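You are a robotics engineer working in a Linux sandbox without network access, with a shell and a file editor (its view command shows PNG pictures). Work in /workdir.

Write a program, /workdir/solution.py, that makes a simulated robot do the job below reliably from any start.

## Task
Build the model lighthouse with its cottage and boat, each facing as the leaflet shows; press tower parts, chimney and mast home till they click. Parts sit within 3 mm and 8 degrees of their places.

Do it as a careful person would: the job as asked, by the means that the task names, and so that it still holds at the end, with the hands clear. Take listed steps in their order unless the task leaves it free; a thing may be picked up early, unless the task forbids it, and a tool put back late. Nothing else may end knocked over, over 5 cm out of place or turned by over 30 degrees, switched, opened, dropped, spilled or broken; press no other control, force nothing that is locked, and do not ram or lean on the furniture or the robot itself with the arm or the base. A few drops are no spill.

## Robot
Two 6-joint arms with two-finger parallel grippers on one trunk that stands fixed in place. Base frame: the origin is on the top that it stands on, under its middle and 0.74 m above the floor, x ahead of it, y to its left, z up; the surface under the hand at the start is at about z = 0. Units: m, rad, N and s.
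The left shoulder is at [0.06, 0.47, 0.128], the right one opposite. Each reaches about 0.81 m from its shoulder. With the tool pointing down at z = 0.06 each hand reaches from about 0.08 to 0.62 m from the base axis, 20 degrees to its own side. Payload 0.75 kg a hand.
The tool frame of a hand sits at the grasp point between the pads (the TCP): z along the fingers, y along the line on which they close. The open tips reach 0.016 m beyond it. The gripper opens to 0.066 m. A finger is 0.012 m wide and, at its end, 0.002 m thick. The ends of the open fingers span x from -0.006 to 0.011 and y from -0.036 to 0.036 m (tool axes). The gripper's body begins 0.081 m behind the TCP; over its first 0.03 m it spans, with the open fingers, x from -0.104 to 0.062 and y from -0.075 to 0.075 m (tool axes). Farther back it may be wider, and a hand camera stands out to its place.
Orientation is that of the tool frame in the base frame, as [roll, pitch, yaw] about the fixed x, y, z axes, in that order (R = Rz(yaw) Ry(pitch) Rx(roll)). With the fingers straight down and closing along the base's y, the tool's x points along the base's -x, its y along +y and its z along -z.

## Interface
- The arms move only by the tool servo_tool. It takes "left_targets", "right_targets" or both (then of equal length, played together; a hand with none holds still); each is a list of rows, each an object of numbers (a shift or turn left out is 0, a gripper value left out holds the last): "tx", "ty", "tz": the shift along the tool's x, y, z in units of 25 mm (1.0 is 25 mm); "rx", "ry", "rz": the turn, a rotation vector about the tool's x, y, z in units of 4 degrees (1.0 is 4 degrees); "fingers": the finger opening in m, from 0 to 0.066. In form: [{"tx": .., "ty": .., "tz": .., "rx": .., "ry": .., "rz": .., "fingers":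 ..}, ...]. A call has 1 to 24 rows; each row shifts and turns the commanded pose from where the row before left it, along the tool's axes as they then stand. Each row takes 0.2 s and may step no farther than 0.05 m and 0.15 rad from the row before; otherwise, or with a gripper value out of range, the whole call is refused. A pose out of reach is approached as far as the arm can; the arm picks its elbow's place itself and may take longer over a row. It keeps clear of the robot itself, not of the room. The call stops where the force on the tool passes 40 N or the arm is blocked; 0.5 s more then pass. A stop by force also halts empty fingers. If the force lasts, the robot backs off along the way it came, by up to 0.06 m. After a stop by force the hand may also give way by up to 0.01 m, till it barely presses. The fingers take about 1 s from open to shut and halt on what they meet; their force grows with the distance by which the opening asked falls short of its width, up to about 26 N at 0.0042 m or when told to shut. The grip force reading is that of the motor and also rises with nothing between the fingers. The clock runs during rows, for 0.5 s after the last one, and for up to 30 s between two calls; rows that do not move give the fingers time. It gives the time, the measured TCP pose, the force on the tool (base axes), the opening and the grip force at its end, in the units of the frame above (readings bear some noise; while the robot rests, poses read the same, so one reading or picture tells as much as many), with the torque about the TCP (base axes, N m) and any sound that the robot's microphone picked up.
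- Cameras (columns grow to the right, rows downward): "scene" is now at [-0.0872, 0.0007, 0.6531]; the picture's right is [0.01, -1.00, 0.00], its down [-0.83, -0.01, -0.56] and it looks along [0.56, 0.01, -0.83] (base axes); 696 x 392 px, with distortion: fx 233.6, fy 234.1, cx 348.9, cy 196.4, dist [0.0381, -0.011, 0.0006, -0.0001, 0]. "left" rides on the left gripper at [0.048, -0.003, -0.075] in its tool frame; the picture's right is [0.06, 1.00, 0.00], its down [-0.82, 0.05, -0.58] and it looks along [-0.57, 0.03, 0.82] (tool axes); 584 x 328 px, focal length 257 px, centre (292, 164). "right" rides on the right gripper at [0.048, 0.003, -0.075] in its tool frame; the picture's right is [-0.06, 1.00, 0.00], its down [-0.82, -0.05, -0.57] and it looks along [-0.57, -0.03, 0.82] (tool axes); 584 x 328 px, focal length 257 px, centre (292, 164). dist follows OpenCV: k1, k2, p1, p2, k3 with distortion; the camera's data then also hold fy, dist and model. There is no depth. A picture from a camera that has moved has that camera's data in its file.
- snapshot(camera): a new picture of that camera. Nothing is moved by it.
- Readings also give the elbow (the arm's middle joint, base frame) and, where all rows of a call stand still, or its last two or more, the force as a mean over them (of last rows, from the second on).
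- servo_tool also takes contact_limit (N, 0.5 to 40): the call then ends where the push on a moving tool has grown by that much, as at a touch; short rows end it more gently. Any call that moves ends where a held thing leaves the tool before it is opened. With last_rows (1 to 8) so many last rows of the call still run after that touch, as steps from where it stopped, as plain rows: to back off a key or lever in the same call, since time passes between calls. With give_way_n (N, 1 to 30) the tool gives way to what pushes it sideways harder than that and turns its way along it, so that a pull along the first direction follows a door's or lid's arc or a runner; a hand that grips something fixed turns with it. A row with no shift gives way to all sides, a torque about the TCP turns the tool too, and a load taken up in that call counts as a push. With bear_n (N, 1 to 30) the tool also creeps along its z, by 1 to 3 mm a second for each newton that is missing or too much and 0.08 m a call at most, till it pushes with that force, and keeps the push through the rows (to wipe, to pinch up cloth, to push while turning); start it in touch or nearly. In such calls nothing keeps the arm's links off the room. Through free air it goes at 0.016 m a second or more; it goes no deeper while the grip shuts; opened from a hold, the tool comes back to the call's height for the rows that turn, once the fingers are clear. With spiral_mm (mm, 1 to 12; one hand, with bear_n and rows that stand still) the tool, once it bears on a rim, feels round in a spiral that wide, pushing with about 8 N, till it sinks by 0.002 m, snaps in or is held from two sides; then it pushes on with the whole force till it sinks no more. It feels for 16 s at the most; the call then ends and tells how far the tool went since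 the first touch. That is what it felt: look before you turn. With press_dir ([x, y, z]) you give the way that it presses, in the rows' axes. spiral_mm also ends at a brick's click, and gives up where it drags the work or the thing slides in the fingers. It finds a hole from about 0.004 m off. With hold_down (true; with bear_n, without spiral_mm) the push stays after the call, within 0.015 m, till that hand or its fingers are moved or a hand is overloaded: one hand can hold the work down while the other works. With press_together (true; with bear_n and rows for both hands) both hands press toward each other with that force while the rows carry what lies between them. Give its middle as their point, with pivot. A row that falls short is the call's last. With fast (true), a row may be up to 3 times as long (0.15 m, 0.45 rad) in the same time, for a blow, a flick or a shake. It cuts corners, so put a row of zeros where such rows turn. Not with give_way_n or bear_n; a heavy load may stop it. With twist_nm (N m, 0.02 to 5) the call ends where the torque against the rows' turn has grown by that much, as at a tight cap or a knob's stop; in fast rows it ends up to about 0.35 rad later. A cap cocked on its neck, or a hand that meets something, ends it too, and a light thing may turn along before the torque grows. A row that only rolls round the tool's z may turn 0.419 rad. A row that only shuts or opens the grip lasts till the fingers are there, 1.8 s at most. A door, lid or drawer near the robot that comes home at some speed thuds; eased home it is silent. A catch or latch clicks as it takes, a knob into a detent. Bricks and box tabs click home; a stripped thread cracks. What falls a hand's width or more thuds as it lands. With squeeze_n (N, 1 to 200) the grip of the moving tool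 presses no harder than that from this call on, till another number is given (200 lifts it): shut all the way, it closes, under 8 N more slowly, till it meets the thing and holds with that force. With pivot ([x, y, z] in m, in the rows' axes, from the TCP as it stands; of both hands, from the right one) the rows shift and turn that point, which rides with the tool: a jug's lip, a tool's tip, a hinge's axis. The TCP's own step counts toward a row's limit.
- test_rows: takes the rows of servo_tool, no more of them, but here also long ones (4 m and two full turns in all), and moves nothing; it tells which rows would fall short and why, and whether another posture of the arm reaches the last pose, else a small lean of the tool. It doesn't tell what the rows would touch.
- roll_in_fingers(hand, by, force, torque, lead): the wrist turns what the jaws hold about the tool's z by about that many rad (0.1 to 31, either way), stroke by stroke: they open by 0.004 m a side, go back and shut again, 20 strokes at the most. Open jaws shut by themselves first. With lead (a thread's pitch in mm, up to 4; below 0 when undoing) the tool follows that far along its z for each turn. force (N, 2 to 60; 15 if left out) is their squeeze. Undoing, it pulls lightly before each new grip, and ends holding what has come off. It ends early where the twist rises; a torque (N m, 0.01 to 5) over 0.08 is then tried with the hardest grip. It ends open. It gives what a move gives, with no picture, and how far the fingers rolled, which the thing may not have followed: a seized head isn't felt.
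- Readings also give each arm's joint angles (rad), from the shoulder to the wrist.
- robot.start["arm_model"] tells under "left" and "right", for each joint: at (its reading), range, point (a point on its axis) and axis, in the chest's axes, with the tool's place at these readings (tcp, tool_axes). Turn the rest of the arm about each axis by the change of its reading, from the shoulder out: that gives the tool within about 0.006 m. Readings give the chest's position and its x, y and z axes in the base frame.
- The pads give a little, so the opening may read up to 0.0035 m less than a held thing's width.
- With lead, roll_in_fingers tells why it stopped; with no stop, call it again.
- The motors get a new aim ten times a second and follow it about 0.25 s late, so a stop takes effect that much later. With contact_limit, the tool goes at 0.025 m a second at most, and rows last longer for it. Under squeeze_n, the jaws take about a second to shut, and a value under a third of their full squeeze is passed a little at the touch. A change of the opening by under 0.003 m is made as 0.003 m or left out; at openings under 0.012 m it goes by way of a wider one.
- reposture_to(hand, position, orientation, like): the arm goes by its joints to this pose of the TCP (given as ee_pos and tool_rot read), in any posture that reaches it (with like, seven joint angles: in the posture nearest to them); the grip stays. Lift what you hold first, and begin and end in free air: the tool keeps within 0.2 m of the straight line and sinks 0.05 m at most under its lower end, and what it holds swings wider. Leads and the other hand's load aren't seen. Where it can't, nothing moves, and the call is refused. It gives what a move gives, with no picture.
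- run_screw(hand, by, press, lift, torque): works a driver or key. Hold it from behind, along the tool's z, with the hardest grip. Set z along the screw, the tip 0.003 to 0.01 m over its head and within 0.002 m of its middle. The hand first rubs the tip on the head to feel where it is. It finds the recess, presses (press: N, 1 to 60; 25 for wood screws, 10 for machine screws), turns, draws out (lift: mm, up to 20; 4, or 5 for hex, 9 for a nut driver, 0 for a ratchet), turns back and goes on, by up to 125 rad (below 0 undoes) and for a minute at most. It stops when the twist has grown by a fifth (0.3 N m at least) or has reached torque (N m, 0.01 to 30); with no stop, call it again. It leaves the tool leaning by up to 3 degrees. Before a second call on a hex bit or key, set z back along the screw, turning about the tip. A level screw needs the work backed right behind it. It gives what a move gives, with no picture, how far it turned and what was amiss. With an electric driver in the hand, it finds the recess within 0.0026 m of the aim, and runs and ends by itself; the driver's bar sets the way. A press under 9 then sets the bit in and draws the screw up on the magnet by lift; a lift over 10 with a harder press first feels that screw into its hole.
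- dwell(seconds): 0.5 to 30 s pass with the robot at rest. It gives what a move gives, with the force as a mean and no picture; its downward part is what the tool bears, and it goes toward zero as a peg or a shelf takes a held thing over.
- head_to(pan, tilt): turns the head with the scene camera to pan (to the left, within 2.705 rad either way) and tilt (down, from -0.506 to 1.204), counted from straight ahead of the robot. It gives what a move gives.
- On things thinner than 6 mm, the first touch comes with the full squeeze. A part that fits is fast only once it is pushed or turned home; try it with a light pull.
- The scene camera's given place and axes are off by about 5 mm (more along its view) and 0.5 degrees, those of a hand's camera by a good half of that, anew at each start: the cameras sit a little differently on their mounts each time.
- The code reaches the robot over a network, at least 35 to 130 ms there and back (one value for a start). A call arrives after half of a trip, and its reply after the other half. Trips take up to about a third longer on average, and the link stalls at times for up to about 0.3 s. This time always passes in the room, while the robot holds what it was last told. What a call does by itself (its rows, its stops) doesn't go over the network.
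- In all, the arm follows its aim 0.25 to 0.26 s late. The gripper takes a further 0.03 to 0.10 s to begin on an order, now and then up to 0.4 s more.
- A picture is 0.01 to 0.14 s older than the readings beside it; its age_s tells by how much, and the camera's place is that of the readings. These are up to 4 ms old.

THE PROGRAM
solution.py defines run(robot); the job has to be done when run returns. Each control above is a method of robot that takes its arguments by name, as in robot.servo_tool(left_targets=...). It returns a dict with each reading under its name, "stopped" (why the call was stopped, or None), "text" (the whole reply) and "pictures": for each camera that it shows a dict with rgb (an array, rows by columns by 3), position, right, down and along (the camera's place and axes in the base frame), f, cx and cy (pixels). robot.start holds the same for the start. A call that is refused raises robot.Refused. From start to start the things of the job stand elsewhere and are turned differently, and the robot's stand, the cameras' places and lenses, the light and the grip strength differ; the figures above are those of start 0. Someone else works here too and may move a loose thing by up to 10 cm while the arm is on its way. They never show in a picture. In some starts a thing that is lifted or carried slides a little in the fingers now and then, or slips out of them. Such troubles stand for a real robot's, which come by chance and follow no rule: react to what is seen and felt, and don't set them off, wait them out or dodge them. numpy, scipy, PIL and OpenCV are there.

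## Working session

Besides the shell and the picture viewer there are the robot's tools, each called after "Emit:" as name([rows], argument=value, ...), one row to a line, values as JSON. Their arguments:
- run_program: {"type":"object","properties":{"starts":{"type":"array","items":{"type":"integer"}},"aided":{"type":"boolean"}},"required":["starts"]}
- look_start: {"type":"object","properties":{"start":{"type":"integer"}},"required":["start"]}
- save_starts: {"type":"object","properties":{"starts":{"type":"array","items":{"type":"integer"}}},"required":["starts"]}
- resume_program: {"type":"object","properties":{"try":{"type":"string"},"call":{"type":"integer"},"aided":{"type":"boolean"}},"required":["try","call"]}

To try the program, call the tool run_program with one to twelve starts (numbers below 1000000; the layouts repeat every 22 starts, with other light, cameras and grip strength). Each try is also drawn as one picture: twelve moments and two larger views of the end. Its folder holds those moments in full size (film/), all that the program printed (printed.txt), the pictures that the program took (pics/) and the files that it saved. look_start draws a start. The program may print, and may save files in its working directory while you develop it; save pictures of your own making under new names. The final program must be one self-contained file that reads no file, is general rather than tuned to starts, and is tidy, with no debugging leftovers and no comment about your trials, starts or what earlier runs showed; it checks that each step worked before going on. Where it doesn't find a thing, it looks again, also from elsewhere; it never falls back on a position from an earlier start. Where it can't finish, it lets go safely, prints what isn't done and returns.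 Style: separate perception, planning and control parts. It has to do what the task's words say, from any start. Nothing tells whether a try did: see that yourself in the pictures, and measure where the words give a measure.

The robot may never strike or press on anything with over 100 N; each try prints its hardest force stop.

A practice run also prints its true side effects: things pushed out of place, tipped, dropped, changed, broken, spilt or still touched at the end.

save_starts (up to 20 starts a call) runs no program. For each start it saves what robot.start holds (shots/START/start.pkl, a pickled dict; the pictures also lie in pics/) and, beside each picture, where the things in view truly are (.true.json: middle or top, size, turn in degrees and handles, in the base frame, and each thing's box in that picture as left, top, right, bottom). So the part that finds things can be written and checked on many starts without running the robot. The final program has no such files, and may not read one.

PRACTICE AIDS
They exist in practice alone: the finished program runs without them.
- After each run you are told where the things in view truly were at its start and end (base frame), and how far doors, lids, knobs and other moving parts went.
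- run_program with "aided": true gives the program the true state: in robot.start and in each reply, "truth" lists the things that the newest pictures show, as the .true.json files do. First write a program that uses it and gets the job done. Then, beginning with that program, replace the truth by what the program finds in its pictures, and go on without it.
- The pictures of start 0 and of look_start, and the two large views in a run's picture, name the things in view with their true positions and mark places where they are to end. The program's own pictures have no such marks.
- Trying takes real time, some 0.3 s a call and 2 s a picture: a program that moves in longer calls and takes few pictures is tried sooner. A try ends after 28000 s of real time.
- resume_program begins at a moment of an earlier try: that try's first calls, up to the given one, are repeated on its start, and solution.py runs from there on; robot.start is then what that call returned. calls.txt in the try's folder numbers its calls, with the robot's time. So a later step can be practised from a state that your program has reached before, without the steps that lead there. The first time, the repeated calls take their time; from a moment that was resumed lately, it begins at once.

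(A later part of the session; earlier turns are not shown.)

```bash
cd /workdir && cat src/85_hands.py
```

```text
# ======================================================================================
# Control: picking, fitting and pressing
# ======================================================================================

SLIPS = ((3 * MM, 7 * DEG), (7 * MM, 18 * DEG))    # so far a piece may have slid and turned in the fingers
CLOSING = np.array([5, 0.5, -4]) * MM              # the fingers pause so far from a piece's width, to meet it gently
EMPTY = 0.0015    # fingers that shut to this opening hold nothing
TOUCH = 9         # the greatest force for trying a piece on its peg
TWISTS = np.array([0, 3, -3, 0]) * DEG    # for the tries with a piece whose turn is hard to see
ALOFT = 0.12      # from this height on, a small push from the side undoes the joints of the tower


def untried(misses):
    """Where a peg most likely is, from where it is thought to be, after it has been missed.

    Each miss is a place and the direction, if any, in which the piece tipped there: away from the peg.
    """
    places = np.mgrid[-4:4.1:0.25, -4:4.1:0.25].reshape(2, -1).T * MM
    chances = np.exp(-0.5 * (norm(places) / (1.5 * MM)) ** 2)
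    for place, tipped in misses:
        chances *= 1 - 0.7 * np.exp(-(norm(places - place) / (1.3 * MM)) ** 2)
        chances *= 1 - 0.6 * np.tanh((places - place) @ tipped / MM + 0.5)
    return places[chances.argmax()]


class Handler:
    """Carries out one move."""

    HARDEST = 30      # under more force the pads slide
    HOVER = 3 * MM    # from this height the fingers take their last look

    def __init__(self, scout, move):
        self.scout, self.world, self.move = scout, scout.world, move
        self.arm, self.thing = scout.arms[move.side], move.thing
        self.width = None     # the opening when the piece was gripped
        self.close = False    # the fingers are down among the things

    def holding(self):
        return self.thing.parent is self.arm.tool

    def opening(self):
        return self.world.openings[self.arm.side]

    def joints(self, tool, shift=0):
        joints = self.arm.tool.joints_for(shifted(tool, shift))
        if not np.isfinite(joints).all():
            raise Trouble(f"the {self.arm.side} arm can't reach so far")
        return joints

    def glide(self, tool, start, end, steps):
        """Creeps along a line of shifts from a pose that may change as more becomes known."""
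        self.close = True
        for shift in np.linspace(start, end, steps + 1)[1:]:
            self.arm.creep(self.joints(tool(), shift))

    def draw_back(self, fitting):
        arm = self.arm
        start = arm.tool.at(arm.aim)
        over, clear = approach(self.thing.kind, start, fitting)
        if np.isfinite([arm.tool.joints_for(shifted(start, shift)) for shift in (over, clear)]).all():
            self.glide(lambda: start, 0 * over, over, 4)
            arm.follow([self.joints(start, clear)], 0.012)
        else:
            arm.follow([arm.aim - (0, 0.08, 0, 0, 0, 0)], 0.008)
        self.close = False

    def check_around(self, shot):
        """Makes sure that the loose things in a shot are still where they were."""
        for thing in self.scout.audit(shot):
            raise Trouble(f"the {thing.name} isn't where it was")

    def watch_resting(self):
        thing = self.thing
        self.check_around(self.scout.look(self.arm, self.scout.landmarks(thing.middle(), thing) + [thing],
                                          {thing: resting_doubt(thing.kind, thing.placed(), 4 * MM, 8 * DEG)}))

    def pivot(self):
        """The point between the fingertips about which the piece can turn."""
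        return np.r_[apply(self.thing.placed(), self.move.hold.contact)[:2], apply(self.arm.tool.placed(), PAD)[2]]

    def slip_doubt(self, shift, angle):
        """The covariance of the piece if it has slid, mostly up or down, and turned between the fingertips."""
        across = self.arm.tool.placed()[:3, 1]
        ahead = unit(np.cross(across, UP))
        carry = lever(self.thing.placed()[:3, 3] - self.pivot()) @ np.kron(np.eye(2), np.c_[ahead, across, np.cross(ahead, across)])
        return carry @ spread(shift * np.array([0.4, 0.1, 1]), angle * np.array([0.25, 1, 0.25])) @ carry.T

    def look_at_held(self, others=(), shifted_by=()):
        """Looks at how the fingers have the piece, searching more widely if it fits badly, and at other things."""
        world, thing = self.world, self.thing
        world.loosen(thing, spread(0.15 * MM, 0.25 * DEG))
        shot = self.scout.look(self.arm, [thing, *others], {thing: self.slip_doubt(*SLIPS[0]), **dict(shifted_by)})
        if shot.qualities.get(thing.name, 1) < GOOD_FIT:
            world.sight(shot, thing, self.slip_doubt(*SLIPS[1]))
        if shot.qualities.get(thing.name, 1) < SURE_FIT:
            reconsider_held(world, shot, thing, self.pivot())
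        return shot

    def watch_held(self, others=(), shifted_by=()):
        """Makes sure by feel and by sight that the fingers still have the piece."""
        thing = self.thing
        if abs(self.opening() - self.width) > 2.5 * MM:
            raise Trouble(f"the fingers no longer hold the {thing.name} properly")
        shot = self.look_at_held(others, shifted_by)
        self.check_around(shot)
        if shot.qualities.get(thing.name, 1) < thing.faintest:
            raise Trouble(f"the {thing.name} doesn't show where the fingers should have it")

    def grasp_pose(self):
        return self.thing.placed() @ self.move.hold.tool

    def grasp(self):
        arm, thing = self.scout.call(self.move.side), self.thing
        thing.pose = self.move.source if thing.parent is None else inverse(thing.parent.placed()) @ self.move.source
        over, clear = approach(thing.kind, self.grasp_pose(), False)
        arm.grip(opening_for(self.move.hold.width))
        arm.travel(self.joints(self.grasp_pose(), clear))
        for start, end, steps in ((clear, (clear + over) / 2, 2), ((clear + over) / 2, over, 3), (over, self.HOVER * UP, 4)):
            self.watch_resting()
            self.glide(self.grasp_pose, start, end, steps)
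        self.watch_resting()
        self.close_in()

    def close_in(self):
        """Brings the open fingers the last bit to the piece, and shuts them."""
        arm, thing, hold = self.arm, self.thing, self.move.hold
        for enough in np.array([1.2, 1.4, 1.8, 2.2, 2.8, 3.5, 5.5]) * MM:
            arm.creep(self.joints(self.grasp_pose()))
            if norm(arm.error()) < enough:
                break
        else:
            raise Trouble(f"the fingers don't get down to the {thing.name}")
        arm.grip(*(opening for opening in hold.width + CLOSING if opening > 0.004), 0)
        self.width, thing.examined = self.opening(), False
        if self.width < EMPTY and thing.parent is None:
            self.scout.mirages[thing.kind].append(thing.middle())
            thing.lost = True
        if not max(hold.width - 0.004 if hold.exact else 0.005, EMPTY) < self.width < hold.width + 0.003:
            raise Trouble(f"the fingers don't get hold of the {thing.name}")
        self.take_hold()

    def lift(self):
        self.draw_back(self.thing.kind.rise > self.thing.kind.depth)
        self.watch_held()

    def take_hold(self):
        """Enters that the piece has been drawn between the pads and now rides with the tool."""
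        world, thing, tool, hold = self.world, self.thing, self.arm.tool, self.move.hold
        centre, across, pose = tool.placed()[:3, 3], tool.placed()[:3, 1], thing.placed()
        noise = spread(0.5 * MM, (1.5 if hold.exact else 15) * DEG)
        noise[:3, :3] += np.outer(across, across) * (2 * MM) ** 2
        world.belief.attach(thing, tool, noise)
        if hold.exact:
            row = np.r_[across, np.cross(pose[:3, :3] @ hold.contact, across)]
            middle = shifted(pose, across * ((centre - apply(pose, hold.contact)) @ across))
            world.belief.measure(thing, tool, middle, np.outer(row, row) / (0.3 * MM) ** 2)

    def let_go(self, fitting):
        """Opens the fingers, leaving the piece in its seat or on the ground."""
        arm, thing = self.arm, self.thing
        if fitting:
            self.world.reseat(thing, 0, spread(0.8 * MM, 1.5 * DEG))
        else:
            self.world.belief.attach(thing, None, spread(0.5 * MM, DEG))
        thing.suspect = fitting
        arm.grip(opening_for(self.move.hold.width, fitting))

    def back_off(self):
        """Gets clear after trouble. A piece that is no longer between the fingers is lost."""
        arm, thing = self.arm, self.thing
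        arm.relax()
        if self.holding() and (thing.home or self.world.clicked(thing) or self.world.on_peg(thing)):
            self.let_go(True)
        elif self.holding():
            arm.grip(0)
            if self.opening() < EMPTY:
                self.world.belief.attach(thing, None, spread(MM, DEG))
                thing.lost, thing.suspect = True, self.move.final and norm(self.world.misfit(thing)[:2]) < 0.03
        elif self.close:
            arm.grip(max(opening_for(self.move.hold.width), self.opening()))
        if self.close:
            self.draw_back(True)

    def lower(self, stroke, point, aim, done, most=TOUCH):
        """Lowers a point of the piece onto an aim, and on till done or till it stands firmly on something."""
        force = 0
        for _ in range(20):
            before = point()
            if done() or force > most:
                break
            if before[2] > aim[2] + 0.7 * MM and force <= 3:
                stroke.steer(0.5 * np.r_[aim[:2] - stroke.landing(before, aim[2]), 0])
            stroke.push(force, max(force - 3, 0))
            force = force + 3 if point()[2] > before[2] - 0.7 * MM else max(force - 3, 0)

    def set_down(self):
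        """Puts the piece on the table or a tray."""
        arm, thing, target, hold = self.arm, self.thing, self.move.target, self.move.hold

        def tool():
            pose = target @ (inverse(thing.pose) if hold.exact else hold.tool)
            lowest = apply(pose @ thing.pose, thing.kind.mesh.hull)[:, 2].min()
            return shifted(pose, UP * (self.world.floor(target[None, :3, 3])[0] - lowest))

        over, clear = approach(thing.kind, tool(), False)
        arm.travel(self.joints(tool(), clear))
        self.look_at_held(self.scout.landmarks(target[:3, 3], thing))
        self.glide(tool, clear, over, 4)
        self.glide(tool, over, 6 * MM * UP, 3)

        def point():
            return (arm.tool.placed() - tool())[:3, 3]

        self.lower(Stroke(arm), point, np.zeros(3), lambda: point()[2] < -8 * MM)
        arm.relax()
        self.let_go(False)
        self.draw_back(False)

    def surroundings(self):
        """The island, what the piece goes onto and the other fitted pieces around."""
        below = [self.world.things[kind.name] for kind in stack(self.thing.kind)[-2::-1]]
        return [self.world.things["island"], *below[:3], *[other for other in self.world.near(self.thing.middle(), 0.1) if other.home][:3]]

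    def watch_fit(self):
        island = self.world.things["island"]
        self.watch_held(self.surroundings(), {island: resting_doubt(island.kind, island.placed(), 3 * MM, 1.5 * DEG)})

    def miss(self):
        return self.world.misfit(self.thing)[:3]

    def fit(self):
        """Takes the piece over its peg and tries it on, looking again after a few tries. A low piece is pressed in the same grip."""
        thing, world, kind, misses, twist = self.thing, self.world, self.thing.kind, [], 0
        seat = inverse(world.seat(kind)) @ self.move.target

        def tool():
            return world.seat(kind) @ frame(rotation=turn(2, twist)) @ seat @ inverse(thing.pose)

        over, clear = approach(kind, tool(), True)
        hover = UP * (kind.depth + 6) * MM
        self.arm.travel(self.joints(tool(), clear))
        self.watch_fit()
        self.glide(tool, clear, over, 4)
        for twist in TWISTS * kind.lathed:
            self.watch_fit()
            self.glide(tool, over, hover, int(norm(over - hover) / (4 * MM)) + 1)
            self.watch_fit()
            if self.try_on(misses):
                return self.leave() if self.move.hold.early or world.seat(kind)[2, 3] > ALOFT else self.push_home()
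            self.arm.relax()
            if not level_from_above(tool()[2, :3], CARRYING_LEAN + 10 * DEG, ASKEW):
                break
            self.glide(tool, hover, over, 2)
        raise Trouble(f"the {thing.name} doesn't go onto its peg")

    def try_on(self, misses):
        """Lowers the piece a few times, each time where its peg most likely is. Tells whether it has gone on."""
        world, thing, stroke, depth = self.world, self.thing, Stroke(self.arm), self.thing.kind.depth * MM

        def entered():
            return world.clicked(thing) or self.miss()[2] < depth - 3.3 * MM

        def astray():
            return abs(self.miss()[2] - depth) < MM and norm(self.miss()[:2] - untried(misses)) > 1.8 * MM

        for _ in range(3):
            self.lower(stroke, self.miss, np.r_[untried(misses), depth], lambda: entered() or astray())
            if world.clicked(thing):
                return True
            place = self.miss()[:2]
            self.watch_held()
            tilt = world.misfit(thing)[3:] * (1, 1, 0)
            if entered() and norm(tilt) < 8 * DEG:
                return True
            misses.append((place, unit(np.cross(tilt, UP))[:2] * (norm(tilt) > 4 * DEG)))
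            stroke.steer(0.7 * np.r_[untried(misses) - self.miss()[:2], 0] * (not entered()))
            for effort in (1, 1, 2, 2, 3):
                if self.miss()[2] < depth + 2 * MM:
                    stroke.lift(effort)
            if norm(tilt) > 4 * DEG:
                break
        return False

    def leave(self):
        self.let_go(True)
        self.draw_back(True)

    def push_home(self):
        self.press()
        self.arm.relax()
        self.leave()

    def press(self):
        """Pushes straight down, harder step by step till something clicks or slides. Gives the stroke."""
        world, stroke, start, clicks = self.world, Stroke(self.arm), self.miss(), self.world.clicks
        stroke.stay, last = self.arm.tool.joints + LAG_RESTING, start
        with suppress(Trouble):
            for force in range(3, (self.HARDEST if self.thing.kind.clicks else TOUCH) + 1, 3):
                for _ in range(4):
                    if world.clicked(self.thing) or world.clicks > clicks or self.arm.force() > 37:
                        return stroke
                    stroke.push(force, force + 1, (-1) ** force * (self.thing.kind.wobbly and force > 9))
                    now = self.miss()
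                    sunk, aside, last = last[2] - now[2], (now - start) * (1, 1, 0), now
                    if now[2] < -4.5 * MM or (force > 15 and now[2] < -1.5 * MM and sunk > 1.2 * MM):
                        return stroke
                    stroke.steer(-sunk * UP - 0.7 * unit(aside) * max(norm(aside) - 0.3 * MM, 0))
                    if norm(aside) < 1.2 * MM and sunk < 1.5 * MM:
                        break
        return stroke


class Presser(Handler):
    """Presses a piece that is on its peg home with the fingertips, which leave it free to find its way."""

    HARDEST, HOVER = 42, 10 * MM

    def close_in(self):
        self.arm.grip(self.move.hold.width)

    def miss(self):
        """How far the fingertips are beside the top of the piece, and how far over the height that it has when it is home."""
        contact = self.move.hold.contact
        top = np.r_[apply(self.thing.placed(), contact)[:2], apply(self.world.own_seat(self.thing), contact)[2]]
        return apply(self.arm.tool.placed() @ inverse(self.move.hold.tool), contact) - top

    def push_home(self):
        self.lower(Stroke(self.arm), self.miss, (self.world.misfit(self.thing)[2] + 2.5 * MM) * UP,
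                   lambda: self.world.clicked(self.thing) or self.miss()[2] < -4.5 * MM, 3)
        self.press().lift(2)
        self.leave()
```

```bash
cd /workdir && cat src/70_arm.py src/90_job.py; cat dev/x_trace.py
```

```text
# ======================================================================================
# Control: one arm
# ======================================================================================

ROW_SHIFT, ROW_TURN = 0.025, 4 * DEG
LAG_RISING = np.array([3, -8, 0, 8, 7, 8]) * 0.001    # by so much the command leads a joint whose angle grows
LAG_FALLING = np.array([-3, -31, -12, -8, -7, -8]) * 0.001
LAG_RESTING = (LAG_RISING + LAG_FALLING) / 2
SHOULDER_SLACK = (-0.024, -0.009)    # a shoulder whose command leads it by anything between these stays put
SHOULDER_BLOCKED = 0.012             # one that lags by more than this bears on something


class Arm:
    """Moves one soft arm, keeping track of the pose that it has been told to take."""

    def __init__(self, robot, world, side):
        self.robot, self.world, self.side, self.tool = robot, world, side, world.tools[side]
        self.command = reading(robot.start, side)
        self.aim = self.tool.joints    # where the joints are meant to be
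        self.reply = robot.start

    def digest(self, reply):
        for side in SIDES:
            self.world.tools[side].note(joints_in(reply, side))
            self.world.openings[side] = reply[side + "_opening"]
        self.reply = self.world.hear(reply)
        if reply["stopped"]:
            self.command, self.aim = reading(reply, self.side), self.tool.joints
            raise Trouble(reply["stopped"])

    def send(self, commands, openings=()):
        """Plays commanded joint angles, and any openings of the fingers, as rows."""
        if self.reply.get("stopped"):
            self.sync(self.tool.joints + LAG_RESTING)
        poses = [self.command]
        for pose in forward(self.side, np.array(commands)):
            last, step = poses[-1], difference(pose, poses[-1])
            count = int(max(norm(step[:3]) / 0.048, norm(step[3:]) / 0.145)) + 1
            poses += [nudge(last, step * share) for share in np.arange(1, count + 1) / count]
        for first in range(0, len(poses) - 1, 24):
            batch = poses[first:first + 25]
            steps = [difference(inverse(last) @ pose, np.eye(4)) / np.repeat([ROW_SHIFT, ROW_TURN], 3) for last, pose in zip(batch, batch[1:])]
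            rows = [dict(zip(("tx", "ty", "tz", "rx", "ry", "rz"), step.tolist())) for step in steps]
            for row, opening in zip(rows, openings):
                row["fingers"] = float(np.clip(opening, 0, WIDE_OPEN))
            reply = self.robot.servo_tool(**{self.side + "_targets": rows})
            self.command = batch[-1]
            self.digest(reply)
            if norm(difference(self.command, reading(reply, self.side)) / np.repeat([0.06, 0.4], 3)) > 1:
                self.command, self.aim = reading(reply, self.side), self.tool.joints
                self.sync(self.aim + LAG_RESTING)
                raise Trouble(f"the {self.side} arm is held back")

    def sync(self, command):
        """Sets the command outright by the robot's own joint move, as rows only ever add to it."""
        pose = forward(self.side, command)
        try:
            reply = self.robot.reposture_to(hand=self.side, position=pose[:3, 3].tolist(), like=np.insert(command, 2, 0).tolist(),
                                            orientation=Rotation.from_matrix(pose[:3, :3]).as_euler("xyz").tolist())
        except self.robot.Refused:
            return
        self.command = pose
        self.digest(reply)

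    def commanded(self):
        joints = backward(self.side, self.command)
        return joints if np.abs(joints - self.tool.joints).max() < 0.6 else self.tool.joints

    def sweep(self, start, end, pace, eased=False):
        """Commands along the straight line between two sets of joint angles, at most a pace apart."""
        if not np.isfinite(end).all():
            raise Trouble(f"the {self.side} arm can't reach so far")
        count = 1
        while True:
            shares = np.linspace(0, 1, count + 1)
            line = start + (end - start) * (shares - eased * np.sin(2 * np.pi * shares) / 9)[:, None]
            poses = forward(self.side, line)
            steps = np.array([difference(after, before) for before, after in zip(poses, poses[1:])])
            excess = max(norm(steps[:, :3]).max() / pace, norm(steps[:, 3:]).max() / min(6 * pace, 0.14))
            if excess <= 1:
                return list(line[1:])
            count = max(count + 1, int(count * excess))

    def follow(self, path, pace=0.04):
        """Moves through sets of joint angles, leading each joint by what its friction will hold back."""
        commands, start = [self.commanded()], self.tool.joints
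        for end in path:
            lag = np.where(np.abs(end - start) < 0.002, commands[-1] - start, np.where(end > start, LAG_RISING, LAG_FALLING))
            commands += self.sweep(commands[-1], start + lag, 0.03)
            commands += self.sweep(start + lag, end + lag, pace, eased=True)
            start = end
        self.aim = start
        self.send(commands[1:])

    def travel(self, goal):
        """Goes to these joint angles round whatever is in the way."""
        if not np.isfinite(goal).all():
            raise Trouble(f"the {self.side} arm can't reach so far")
        self.follow(plan_path(self.world, self.side, goal))
        self.sync(self.commanded())

    def creep(self, aim):
        """A short step that also makes up for most of the error left by the last."""
        command = self.commanded() + aim - self.aim + 0.6 * (self.aim - self.tool.joints)
        way = aim[1] - self.tool.joints[1]
        if abs(way) > 0.003:
            command[1] = max(command[1], aim[1] + SHOULDER_SLACK[1]) if way > 0 else min(command[1], aim[1] + SHOULDER_SLACK[0])
        self.aim = aim
        self.command_to(command)
        if command[1] - self.tool.joints[1] > SHOULDER_BLOCKED:
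            raise Trouble(f"something is in the way of the {self.side} hand")

    def command_to(self, command):
        self.send(self.sweep(self.commanded(), command, 0.005))

    def relax(self):
        """Stops pushing, and stays where it is."""
        self.aim = self.tool.joints
        self.command_to(self.aim + LAG_RESTING)

    def force(self):
        return norm(np.array(self.reply[self.side + "_contact_force"]))

    def error(self):
        """How far the fingertips are from where they are meant to be."""
        return apply(self.tool.placed(), PAD / 2) - apply(self.tool.at(self.aim), PAD / 2)

    def grip(self, *openings):
        self.send([self.commanded()] * (len(openings) + 1), openings)

    def shoot(self):
        return self.world.take(self.world.hear(self.robot.snapshot(camera=self.side))["pictures"][self.side], self.side)


class Stroke:
    """Lowers and lifts the tool by the shoulder, whose lag tells the force, while the waist and the wrist steer it sideways."""

    STEERING = [0, 1, 3, 4]
    BREAKAWAY = 0.006    # beyond the lag at which the shoulder comes to rest
    SWAY = np.array([0, 0, 0, 0, 0.010, 0])    # enough to rock a small piece under the fingertips

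    def __init__(self, arm):
        self.arm, self.stay = arm, arm.commanded()

    def matrix(self):
        return jacobian(self.arm.side, self.arm.tool.joints)[:3]

    def landing(self, point, height):
        """Where the shoulder takes a point of the tool when it lowers it to a height."""
        way = self.matrix()[:, 1]
        return (point + way * (height - point[2]) / way[2])[:2]

    def steer(self, shift):
        self.stay[self.STEERING] += np.linalg.pinv(self.matrix()[:, self.STEERING]) @ shift

    def send(self, lag, brace=0):
        command = self.stay + brace
        command[1] = self.arm.tool.joints[1] + lag
        self.arm.aim = self.arm.tool.joints
        self.arm.command_to(command)

    def push(self, force, borne, sway=0):
        """Sinks by a little, or pushes with this force. The other joints are braced for the force that is borne."""
        per_newton = yielding(self.arm.side, self.arm.tool.joints, -UP)
        self.send(LAG_RISING[1] + self.BREAKAWAY + force * per_newton[1], borne * per_newton + sway * self.SWAY)

    def lift(self, effort):
        self.send(LAG_FALLING[1] - effort * self.BREAKAWAY)
# ======================================================================================
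# Control: the job
# ======================================================================================

MOST_STEPS, MOST_PRESSES = 20, 30    # for one part


class Job:
    def __init__(self, robot):
        self.robot, self.world = robot, World(robot.start)
        self.arms = {side: Arm(robot, self.world, side) for side in SIDES}
        self.scout = Scout(robot, self.world, self.arms)
        self.handler, self.failed, self.steps = None, {kind: [] for kind in PARTS}, Counter()
        self.presses = Counter()    # how often each thing has been pressed again since it was put on
        self.weak = set()           # the things whose joints have been undone and shut again
        self.unheard = 0            # joints that wouldn't click, however they were pressed

    def pending(self):
        return [kind for kind in PARTS if kind not in [thing.kind for thing in self.world.fitted()]]

    def attempt(self, action, *arguments):
        """Tells whether an action worked, and gets clear if it didn't."""
        try:
            action(*arguments)
            return True
        except (Trouble, self.robot.Refused, np.linalg.LinAlgError) as trouble:
            print(f"Trying again: {trouble}")
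            if self.handler is not None:
                self.failed[self.handler.thing.kind].append(self.handler.move)
                with suppress(Trouble, self.robot.Refused):
                    self.handler.back_off()
            return False

    def prepare(self):
        for action in (self.brace, self.scout.survey_table, self.scout.take_stock):
            if not any(self.attempt(action) for _ in range(3)):
                raise GiveUp("the kit can't be made out")

    def brace(self):
        for arm in self.arms.values():
            arm.sync(arm.tool.joints + LAG_RESTING)

    def build(self):
        while self.pending():
            kind = self.pending()[0]
            self.step(kind)
            if kind not in self.pending():
                self.secure(self.world.things[kind.name])
            if not self.pending():
                self.attempt(self.scout.review)

    def step(self, kind):
        self.steps[kind] += 1
        if self.steps[kind] > MOST_STEPS:
            raise GiveUp(f"the {kind.name} can't be got into its place")
        self.attempt(self.advance, kind)

    def advance(self, kind):
        """Takes a part one move toward its place."""
        world, scout, handler = self.world, self.scout, self.handler
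        if handler is not None and handler.holding():
            scout.find_fixtures()
            return self.put_away()
        self.handler = None
        scout.find_fixtures()
        if kind.name in world.things and world.things[kind.name].suspect:
            scout.inspect(world.things[kind.name])
        scout.find_missing()
        thing = world.things[kind.name]
        settled = self.presses[thing] or not kind.clicks
        if thing.parent is not None and (world.clicked(thing) or (settled and world.sits(thing))):
            return scout.accept(thing)
        if world.covered(thing) or (world.on_peg(thing) and not self.presses[thing]):
            return self.press_again(thing)
        if thing.parent is None and not thing.examined and (kind.facings > 1 or not thing.upright() or self.steps[kind] > 1):
            scout.examine(thing)
            scout.find_missing()
        self.carry(thing)

    def carry(self, thing):
        self.world.clicks += min(self.world.undone(), 0)
        self.presses[thing] = 0
        thing.examined, thing.suspect = False, thing.parent is not None
        handler = self.handler = Handler(self.scout, plan_move(self.world, thing, self.failed[thing.kind]))
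        handler.grasp()
        handler.lift()
        if handler.move.final:
            handler.move = plan_onward(self.world, handler.move, True)
        handler.fit() if handler.move.final else handler.set_down()

    def press_again(self, thing):
        """Presses a piece that is on its peg, by turns on its top and in a grip."""
        self.handler, kind, ways = None, thing.kind, [(Handler, exact_holds)]
        self.scout.find_fixtures()
        if kind.top and not self.world.covered(thing):
            ways.insert((self.presses[thing] + kind.slippery) % 2, (Presser, top_holds))
        for handler, holds in ways:
            move = plan_press(self.world, thing, holds(kind), self.failed[kind])
            if move is not None:
                self.handler = handler(self.scout, move)
                self.handler.grasp()
                self.presses[thing] += 1
                return self.handler.push_home()
        self.presses[thing] += 1
        raise Trouble(f"no arm can get at the {thing.name} to press it")

    def secure(self, latest):
        """Presses fitted pieces again as long as a joint is undone. One that pops meanwhile is shut before the round goes on."""
        world, rounds = self.world, defaultdict(Counter)    # how often each piece was pressed with so many joints undone
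        fitted = sorted((thing for thing in world.fitted() if thing.kind.clicks),
                        key=lambda thing: (stack(thing.kind)[0] is not stack(latest.kind)[0], thing.kind is PARTS[0]))
        for _ in range(MOST_PRESSES):
            undone, pops = world.undone(), world.pops
            turns = rounds[undone]
            doubtful = [thing for thing in fitted if (thing is latest or pops) and turns[thing] < 2]
            if undone <= 0 or not doubtful:
                break
            thing = min(doubtful, key=lambda thing: (turns[thing], thing not in self.weak))
            turns[thing] += 1
            self.attempt(self.press_again, thing)
            self.scout.accept(thing)
            if world.pops > pops:
                rounds[world.undone()].clear()
            if world.undone() < undone and thing is not latest:
                self.weak.add(thing)
        self.unheard += max(world.undone(), 0)
        world.clicks, world.pops = world.clicks + max(world.undone(), 0), 0

    def wind_up(self):
        """Puts down what is still held, takes the hands away and tells what isn't done."""
        handler = self.handler
        if handler is not None and handler.holding() and not any(self.attempt(self.put_away) for _ in range(2)):
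            print(f"The {handler.thing.name} is still in the {handler.arm.side} hand.")
        self.handler = None
        for side in SIDES:
            if not self.world.held(side):
                self.attempt(self.scout.park, side)
        if self.unheard:
            print(f"Not done: {self.unheard} of the joints gave no click.")
        if self.pending():
            print("Not done: " + ", ".join(kind.name for kind in self.pending()) + ".")
        elif not self.unheard:
            print("The model is built.")

    def put_away(self):
        handler = self.handler
        handler.look_at_held()
        handler.move = plan_onward(self.world, handler.move, False, self.failed[handler.thing.kind])
        handler.set_down()


def run(robot):
    job = Job(robot)
    try:
        job.prepare()
        job.build()
    except GiveUp as reason:
        print(f"Giving up: {reason}.")
    finally:
        job.wind_up()
# tracing wrapper round the real program: log.txt (details), short prints, overlay pictures v###.jpg, checkpoints ck####.pkl
exec(open('/workdir/dev/aid.py').read())
import sys,pickle,time,traceback,os,io
LOG=open('log.txt','w',buffering=1)
def log(*a): print(*a,file=LOG)
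CAP=globals().get('CAP',1700); CAP_S=globals().get('CAP_S',4000); T0=time.time(); RESUME=globals().get('RESUME'); HOOK=globals().get('HOOK'); FIX=globals().get('FIX')
class Spy:
    def __init__(s,robot):
        s.robot,s.start,s.Refused,s.truth,s.n,s.log=robot,robot.start,robot.Refused,{},0,[]; s.see(robot.start)
    def see(s,r):
        for t in r.get('truth') or []:
            if t['name'] in TRUE: s.truth[TRUE[t['name']]]=dict(t,n=s.n)
    def __getattr__(s,name):
        def call(**kw):
            if s.n>CAP or time.time()-T0>CAP_S: raise SystemError('dev cap')
            try: r=getattr(s.robot,name)(**kw)
            except s.Refused as e: log('REFUSED',s.n,name,e); s.log.append((name,kw,None)); raise
            s.n+=1; s.see(r); s.log.append((name,kw,{k:v for k,v in r.items() if k!='text'} if KEEP else None))
            if r.get('stopped') or r.get('heard'): log('  !!',s.n,(r.get('stopped') or '')[:150],r.get('heard',''))
            return r
        return call
KEEP=True; SPY=None
class Pk(pickle.Pickler):
    def persistent_id(s,o):
        if isinstance(o,Kind): return 'kind:'+o.name
        if isinstance(o,Spy): return 'robot:'
        if isinstance(o,type) and globals().get(o.__name__) is o and o.__name__ not in('Counter','Rotation'): return 'class:'+o.__name__
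class Upk(pickle.Unpickler):
    def persistent_load(s,p):
        a,b=p.split(':'); return KINDS[b] if a=='kind' else SPY if a=='robot' else globals()[b]
JOB=[]
def checkpoint(job):
    JOB[:]=[job]
    with open('ck%04d.pkl'%SPY.n,'wb') as f: Pk(f).dump(job)
def short(n): return n if ' ' not in n else ''.join(x[0] for x in n.split())
def wrap_method(cls,name,before=None,after=None):
    f=getattr(cls,name)
    def g(self,*a,**k):
        if before: before(self,*a,**k)
        r=f(self,*a,**k)
        if after: after(self,r,*a,**k)
        return r
    setattr(cls,name,g)
def true_rel(w,name):
    """error of the estimate, judged from the island"""
    T=SPY.truth
    if name not in T or T[name]['n']!=SPY.n or 'island' not in T: return ''
    k=KINDS[name]; P=inverse(w.things['island'].placed())@w.things[name].placed(); Q=inverse(true_pose(T['island']))
    e=apply(P,k.mesh.middle)-apply(Q,T[name]['centre'])
    if isinstance(w.things[name].parent,Tool) and k.on!='island' and k.on in T and T[k.on]['n']==SPY.n and w.things[k.on].home:
        e=e-(apply(inverse(w.things['island'].placed()),w.things[k.on].middle())-apply(Q,T[k.on]['centre']))
    return ' err[%s]'%' '.join('%.1f'%v for v in true_pose(T['island'])[:3,:3]@e/MM)+(' yaw %.0f'%np.degrees(wrap(heading(P)-heading(Q)-T[name]['yaw']*DEG)))*(not k.round)+' tilt %d/%.0f'%(T[name]['tilt'],np.degrees(np.arccos(np.clip(P[2,2],-1,1))))
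FOCUS=[None]
def after_look(s,shot,arm,things,shifted=()):
    w=s.world; f=FOCUS[0]
    log('  look',SPY.n,arm.side[0],' '.join('%s %.2f%s'%(short(k)[:5],v,'!'*(w.things[k] in shot.absent)) for k,v in shot.qualities.items()),true_rel(w,f.name) if f is not None and not f.lost else '')
    B=w.bodies(); cv2.imwrite('v%04d.jpg'%SPY.n,label(draw(shot.view,B,[i for i,t in enumerate(w.present()) if t.name in shot.qualities],s=1.5),'%d %s'%(SPY.n,f.name if f else '')),[1,88])
wrap_method(Scout,'look',after=after_look)
def state(arm,tag):
    r=arm.reply; s=arm.side; f=FOCUS[0]; w=arm.world; x=''
    if f is not None and f.parent is arm.tool and w.knows(f.kind.on):
        m=w.misfit(f); d=m[:3]/MM
        if norm(d)<60: x=' rel[%.1f %.1f %.1f] tilt %.1f'%(*d,norm(m[3:5])/DEG)
    h=JOB[0].handler if JOB else None
    if isinstance(h,Presser) and norm(h.miss())<.03: x=' rel[%.1f %.1f %.1f]'%tuple(h.miss()/MM)
    log('   ',SPY.n,tag,'e[%.1f %.1f %.1f]'%tuple(arm.error()/MM),'lag',' '.join('%d'%v for v in (arm.commanded()-arm.tool.joints)*1e3),'F %.0f %.0f %.0f'%tuple(r[s+'_contact_force']),'op %.1f'%(r[s+'_opening']/MM),x)
wrap_method(Arm,'creep',after=lambda a,r,*x,**k:state(a,'creep' if k.get('upright',True) else 'lower'))
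wrap_method(Arm,'command_to',after=lambda a,r,*x:state(a,'cmd') if sys._getframe(2).f_code.co_name not in('creep','send') else 0)
wrap_method(Arm,'grip',after=lambda a,r,*x:state(a,'grip'))
wrap_method(Arm,'travel',after=lambda a,r,*x:state(a,'travel'))
def begin(tag):
    def f(h,*a):
        FOCUS[0]=h.thing; m=h.move; T=(m.source if tag=='pick' else m.target)@m.hold.tool
        log('==',SPY.n,tag,h.thing.name,m.side,'top' if isinstance(h,Presser) else 'exact' if m.hold.exact else 'pinch','w%.0f'%(m.hold.width/MM),'lean %.0f'%np.degrees(np.arctan2(-T[2,0],-T[2,2])),'at',T[:3,3].round(3),'q',h.arm.tool.joints_for(T).round(2))
    return f
for nm in('grasp','fit','set_down'): wrap_method(Handler,nm,before=begin('pick' if nm=='grasp' else nm))
wrap_method(Handler,'back_off',before=lambda h:log('==',SPY.n,'back off'))
wrap_method(Handler,'press',after=lambda h,r,*a:log('  pressed',h.miss()/MM))
wrap_method(World,'sits',after=lambda w,r,t,*a:0 if a else log('  sits',t.name,r,six(w.misfit(t))))
wrap_method(Scout,'accept',before=lambda s,t:log('  accept',six(s.world.misfit(t)),'owed',s.world.undone(t)))
def ins(s,t): FOCUS[0]=t; log('==',SPY.n,'inspect',t.name)
wrap_method(Scout,'inspect',before=ins,after=lambda s,r,t:log('  examined',t.examined,six(s.world.misfit(t))))
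wrap_method(Stroke,'push',after=lambda s,r,f,b,*a:state(s.arm,('press%d' if sys._getframe(2).f_code.co_name=='press' else 'lower%d')%f))
wrap_method(Stroke,'lift',after=lambda s,r,f:state(s.arm,'lift'))
def ex(s,t,*a): FOCUS[0]=t; log('==',SPY.n,'examine',t.name,t.middle().round(3))
wrap_method(Scout,'examine',before=ex,after=lambda s,r,t,*a:log('  examined',t.examined,true_rel(s.world,t.name) if t.examined else ''))
def se(s,*a):
    m=[k.name for k in PARTS if not s.world.knows(k.name)]
    if m: log('==',SPY.n,'search',m)
wrap_method(Scout,'search',before=se)
wrap_method(Scout,'survey_table',before=lambda s:log('==',SPY.n,'survey_table'))
wrap_method(Job,'step',before=lambda j,k:checkpoint(j))
wrap_method(Job,'press_again',before=lambda j,t:log('==',SPY.n,'press again',t.name))
wrap_method(Scout,'review',before=lambda s:log('==',SPY.n,'review'))
_identify=identify
def identify(*a):
    r=_identify(*a); log('  identified',' '.join('%s %.2f'%(short(t.name),v) for t,v in r.items())); return r
_recognise=recognise
def recognise(w,v,t,p):
    r=_recognise(w,v,t,p); log('  recognised %.2f'%r,not t.lost); return r
_facings=facings
def facings(*a):
    P,sc=_facings(*a); far=np.abs(wrap((np.arange(len(sc))-sc.argmax())*2*np.pi/len(sc)))>.22; log('  facings best',sc.argmax(),'margin %.0f'%-sc[far].max()); return P,sc
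_init=Trouble.__init__
def init(self,*a): _init(self,*a); log('TROUBLE',SPY.n,str(self)[:200])
Trouble.__init__=init
if RESUME:
    def _resume(job,robot):
        job.__dict__.update(Upk(open('/workdir/runs/%s/ck%04d.pkl'%RESUME,'rb')).load().__dict__); SPY.n=RESUME[1]; job.prepare=lambda:job.__dict__.pop('prepare'); FIX and FIX(job)
    Job.__init__=_resume
if HOOK: HOOK()
_run=run
def run(robot):
    global SPY,T0
    SPY=Spy(robot); t=T0=time.time()
    try: _run(SPY)
    except Exception: log(traceback.format_exc()); print(traceback.format_exc()[-300:])
    finally:
        print('calls',SPY.n,'real %.0f'%(time.time()-t))
        if KEEP:
            b=pickle.dumps((SPY.start,SPY.log))
            for i in range(0,len(b),35000000): open('log.pk%02d'%(i//35000000),'wb').write(b[i:i+35000000])
```

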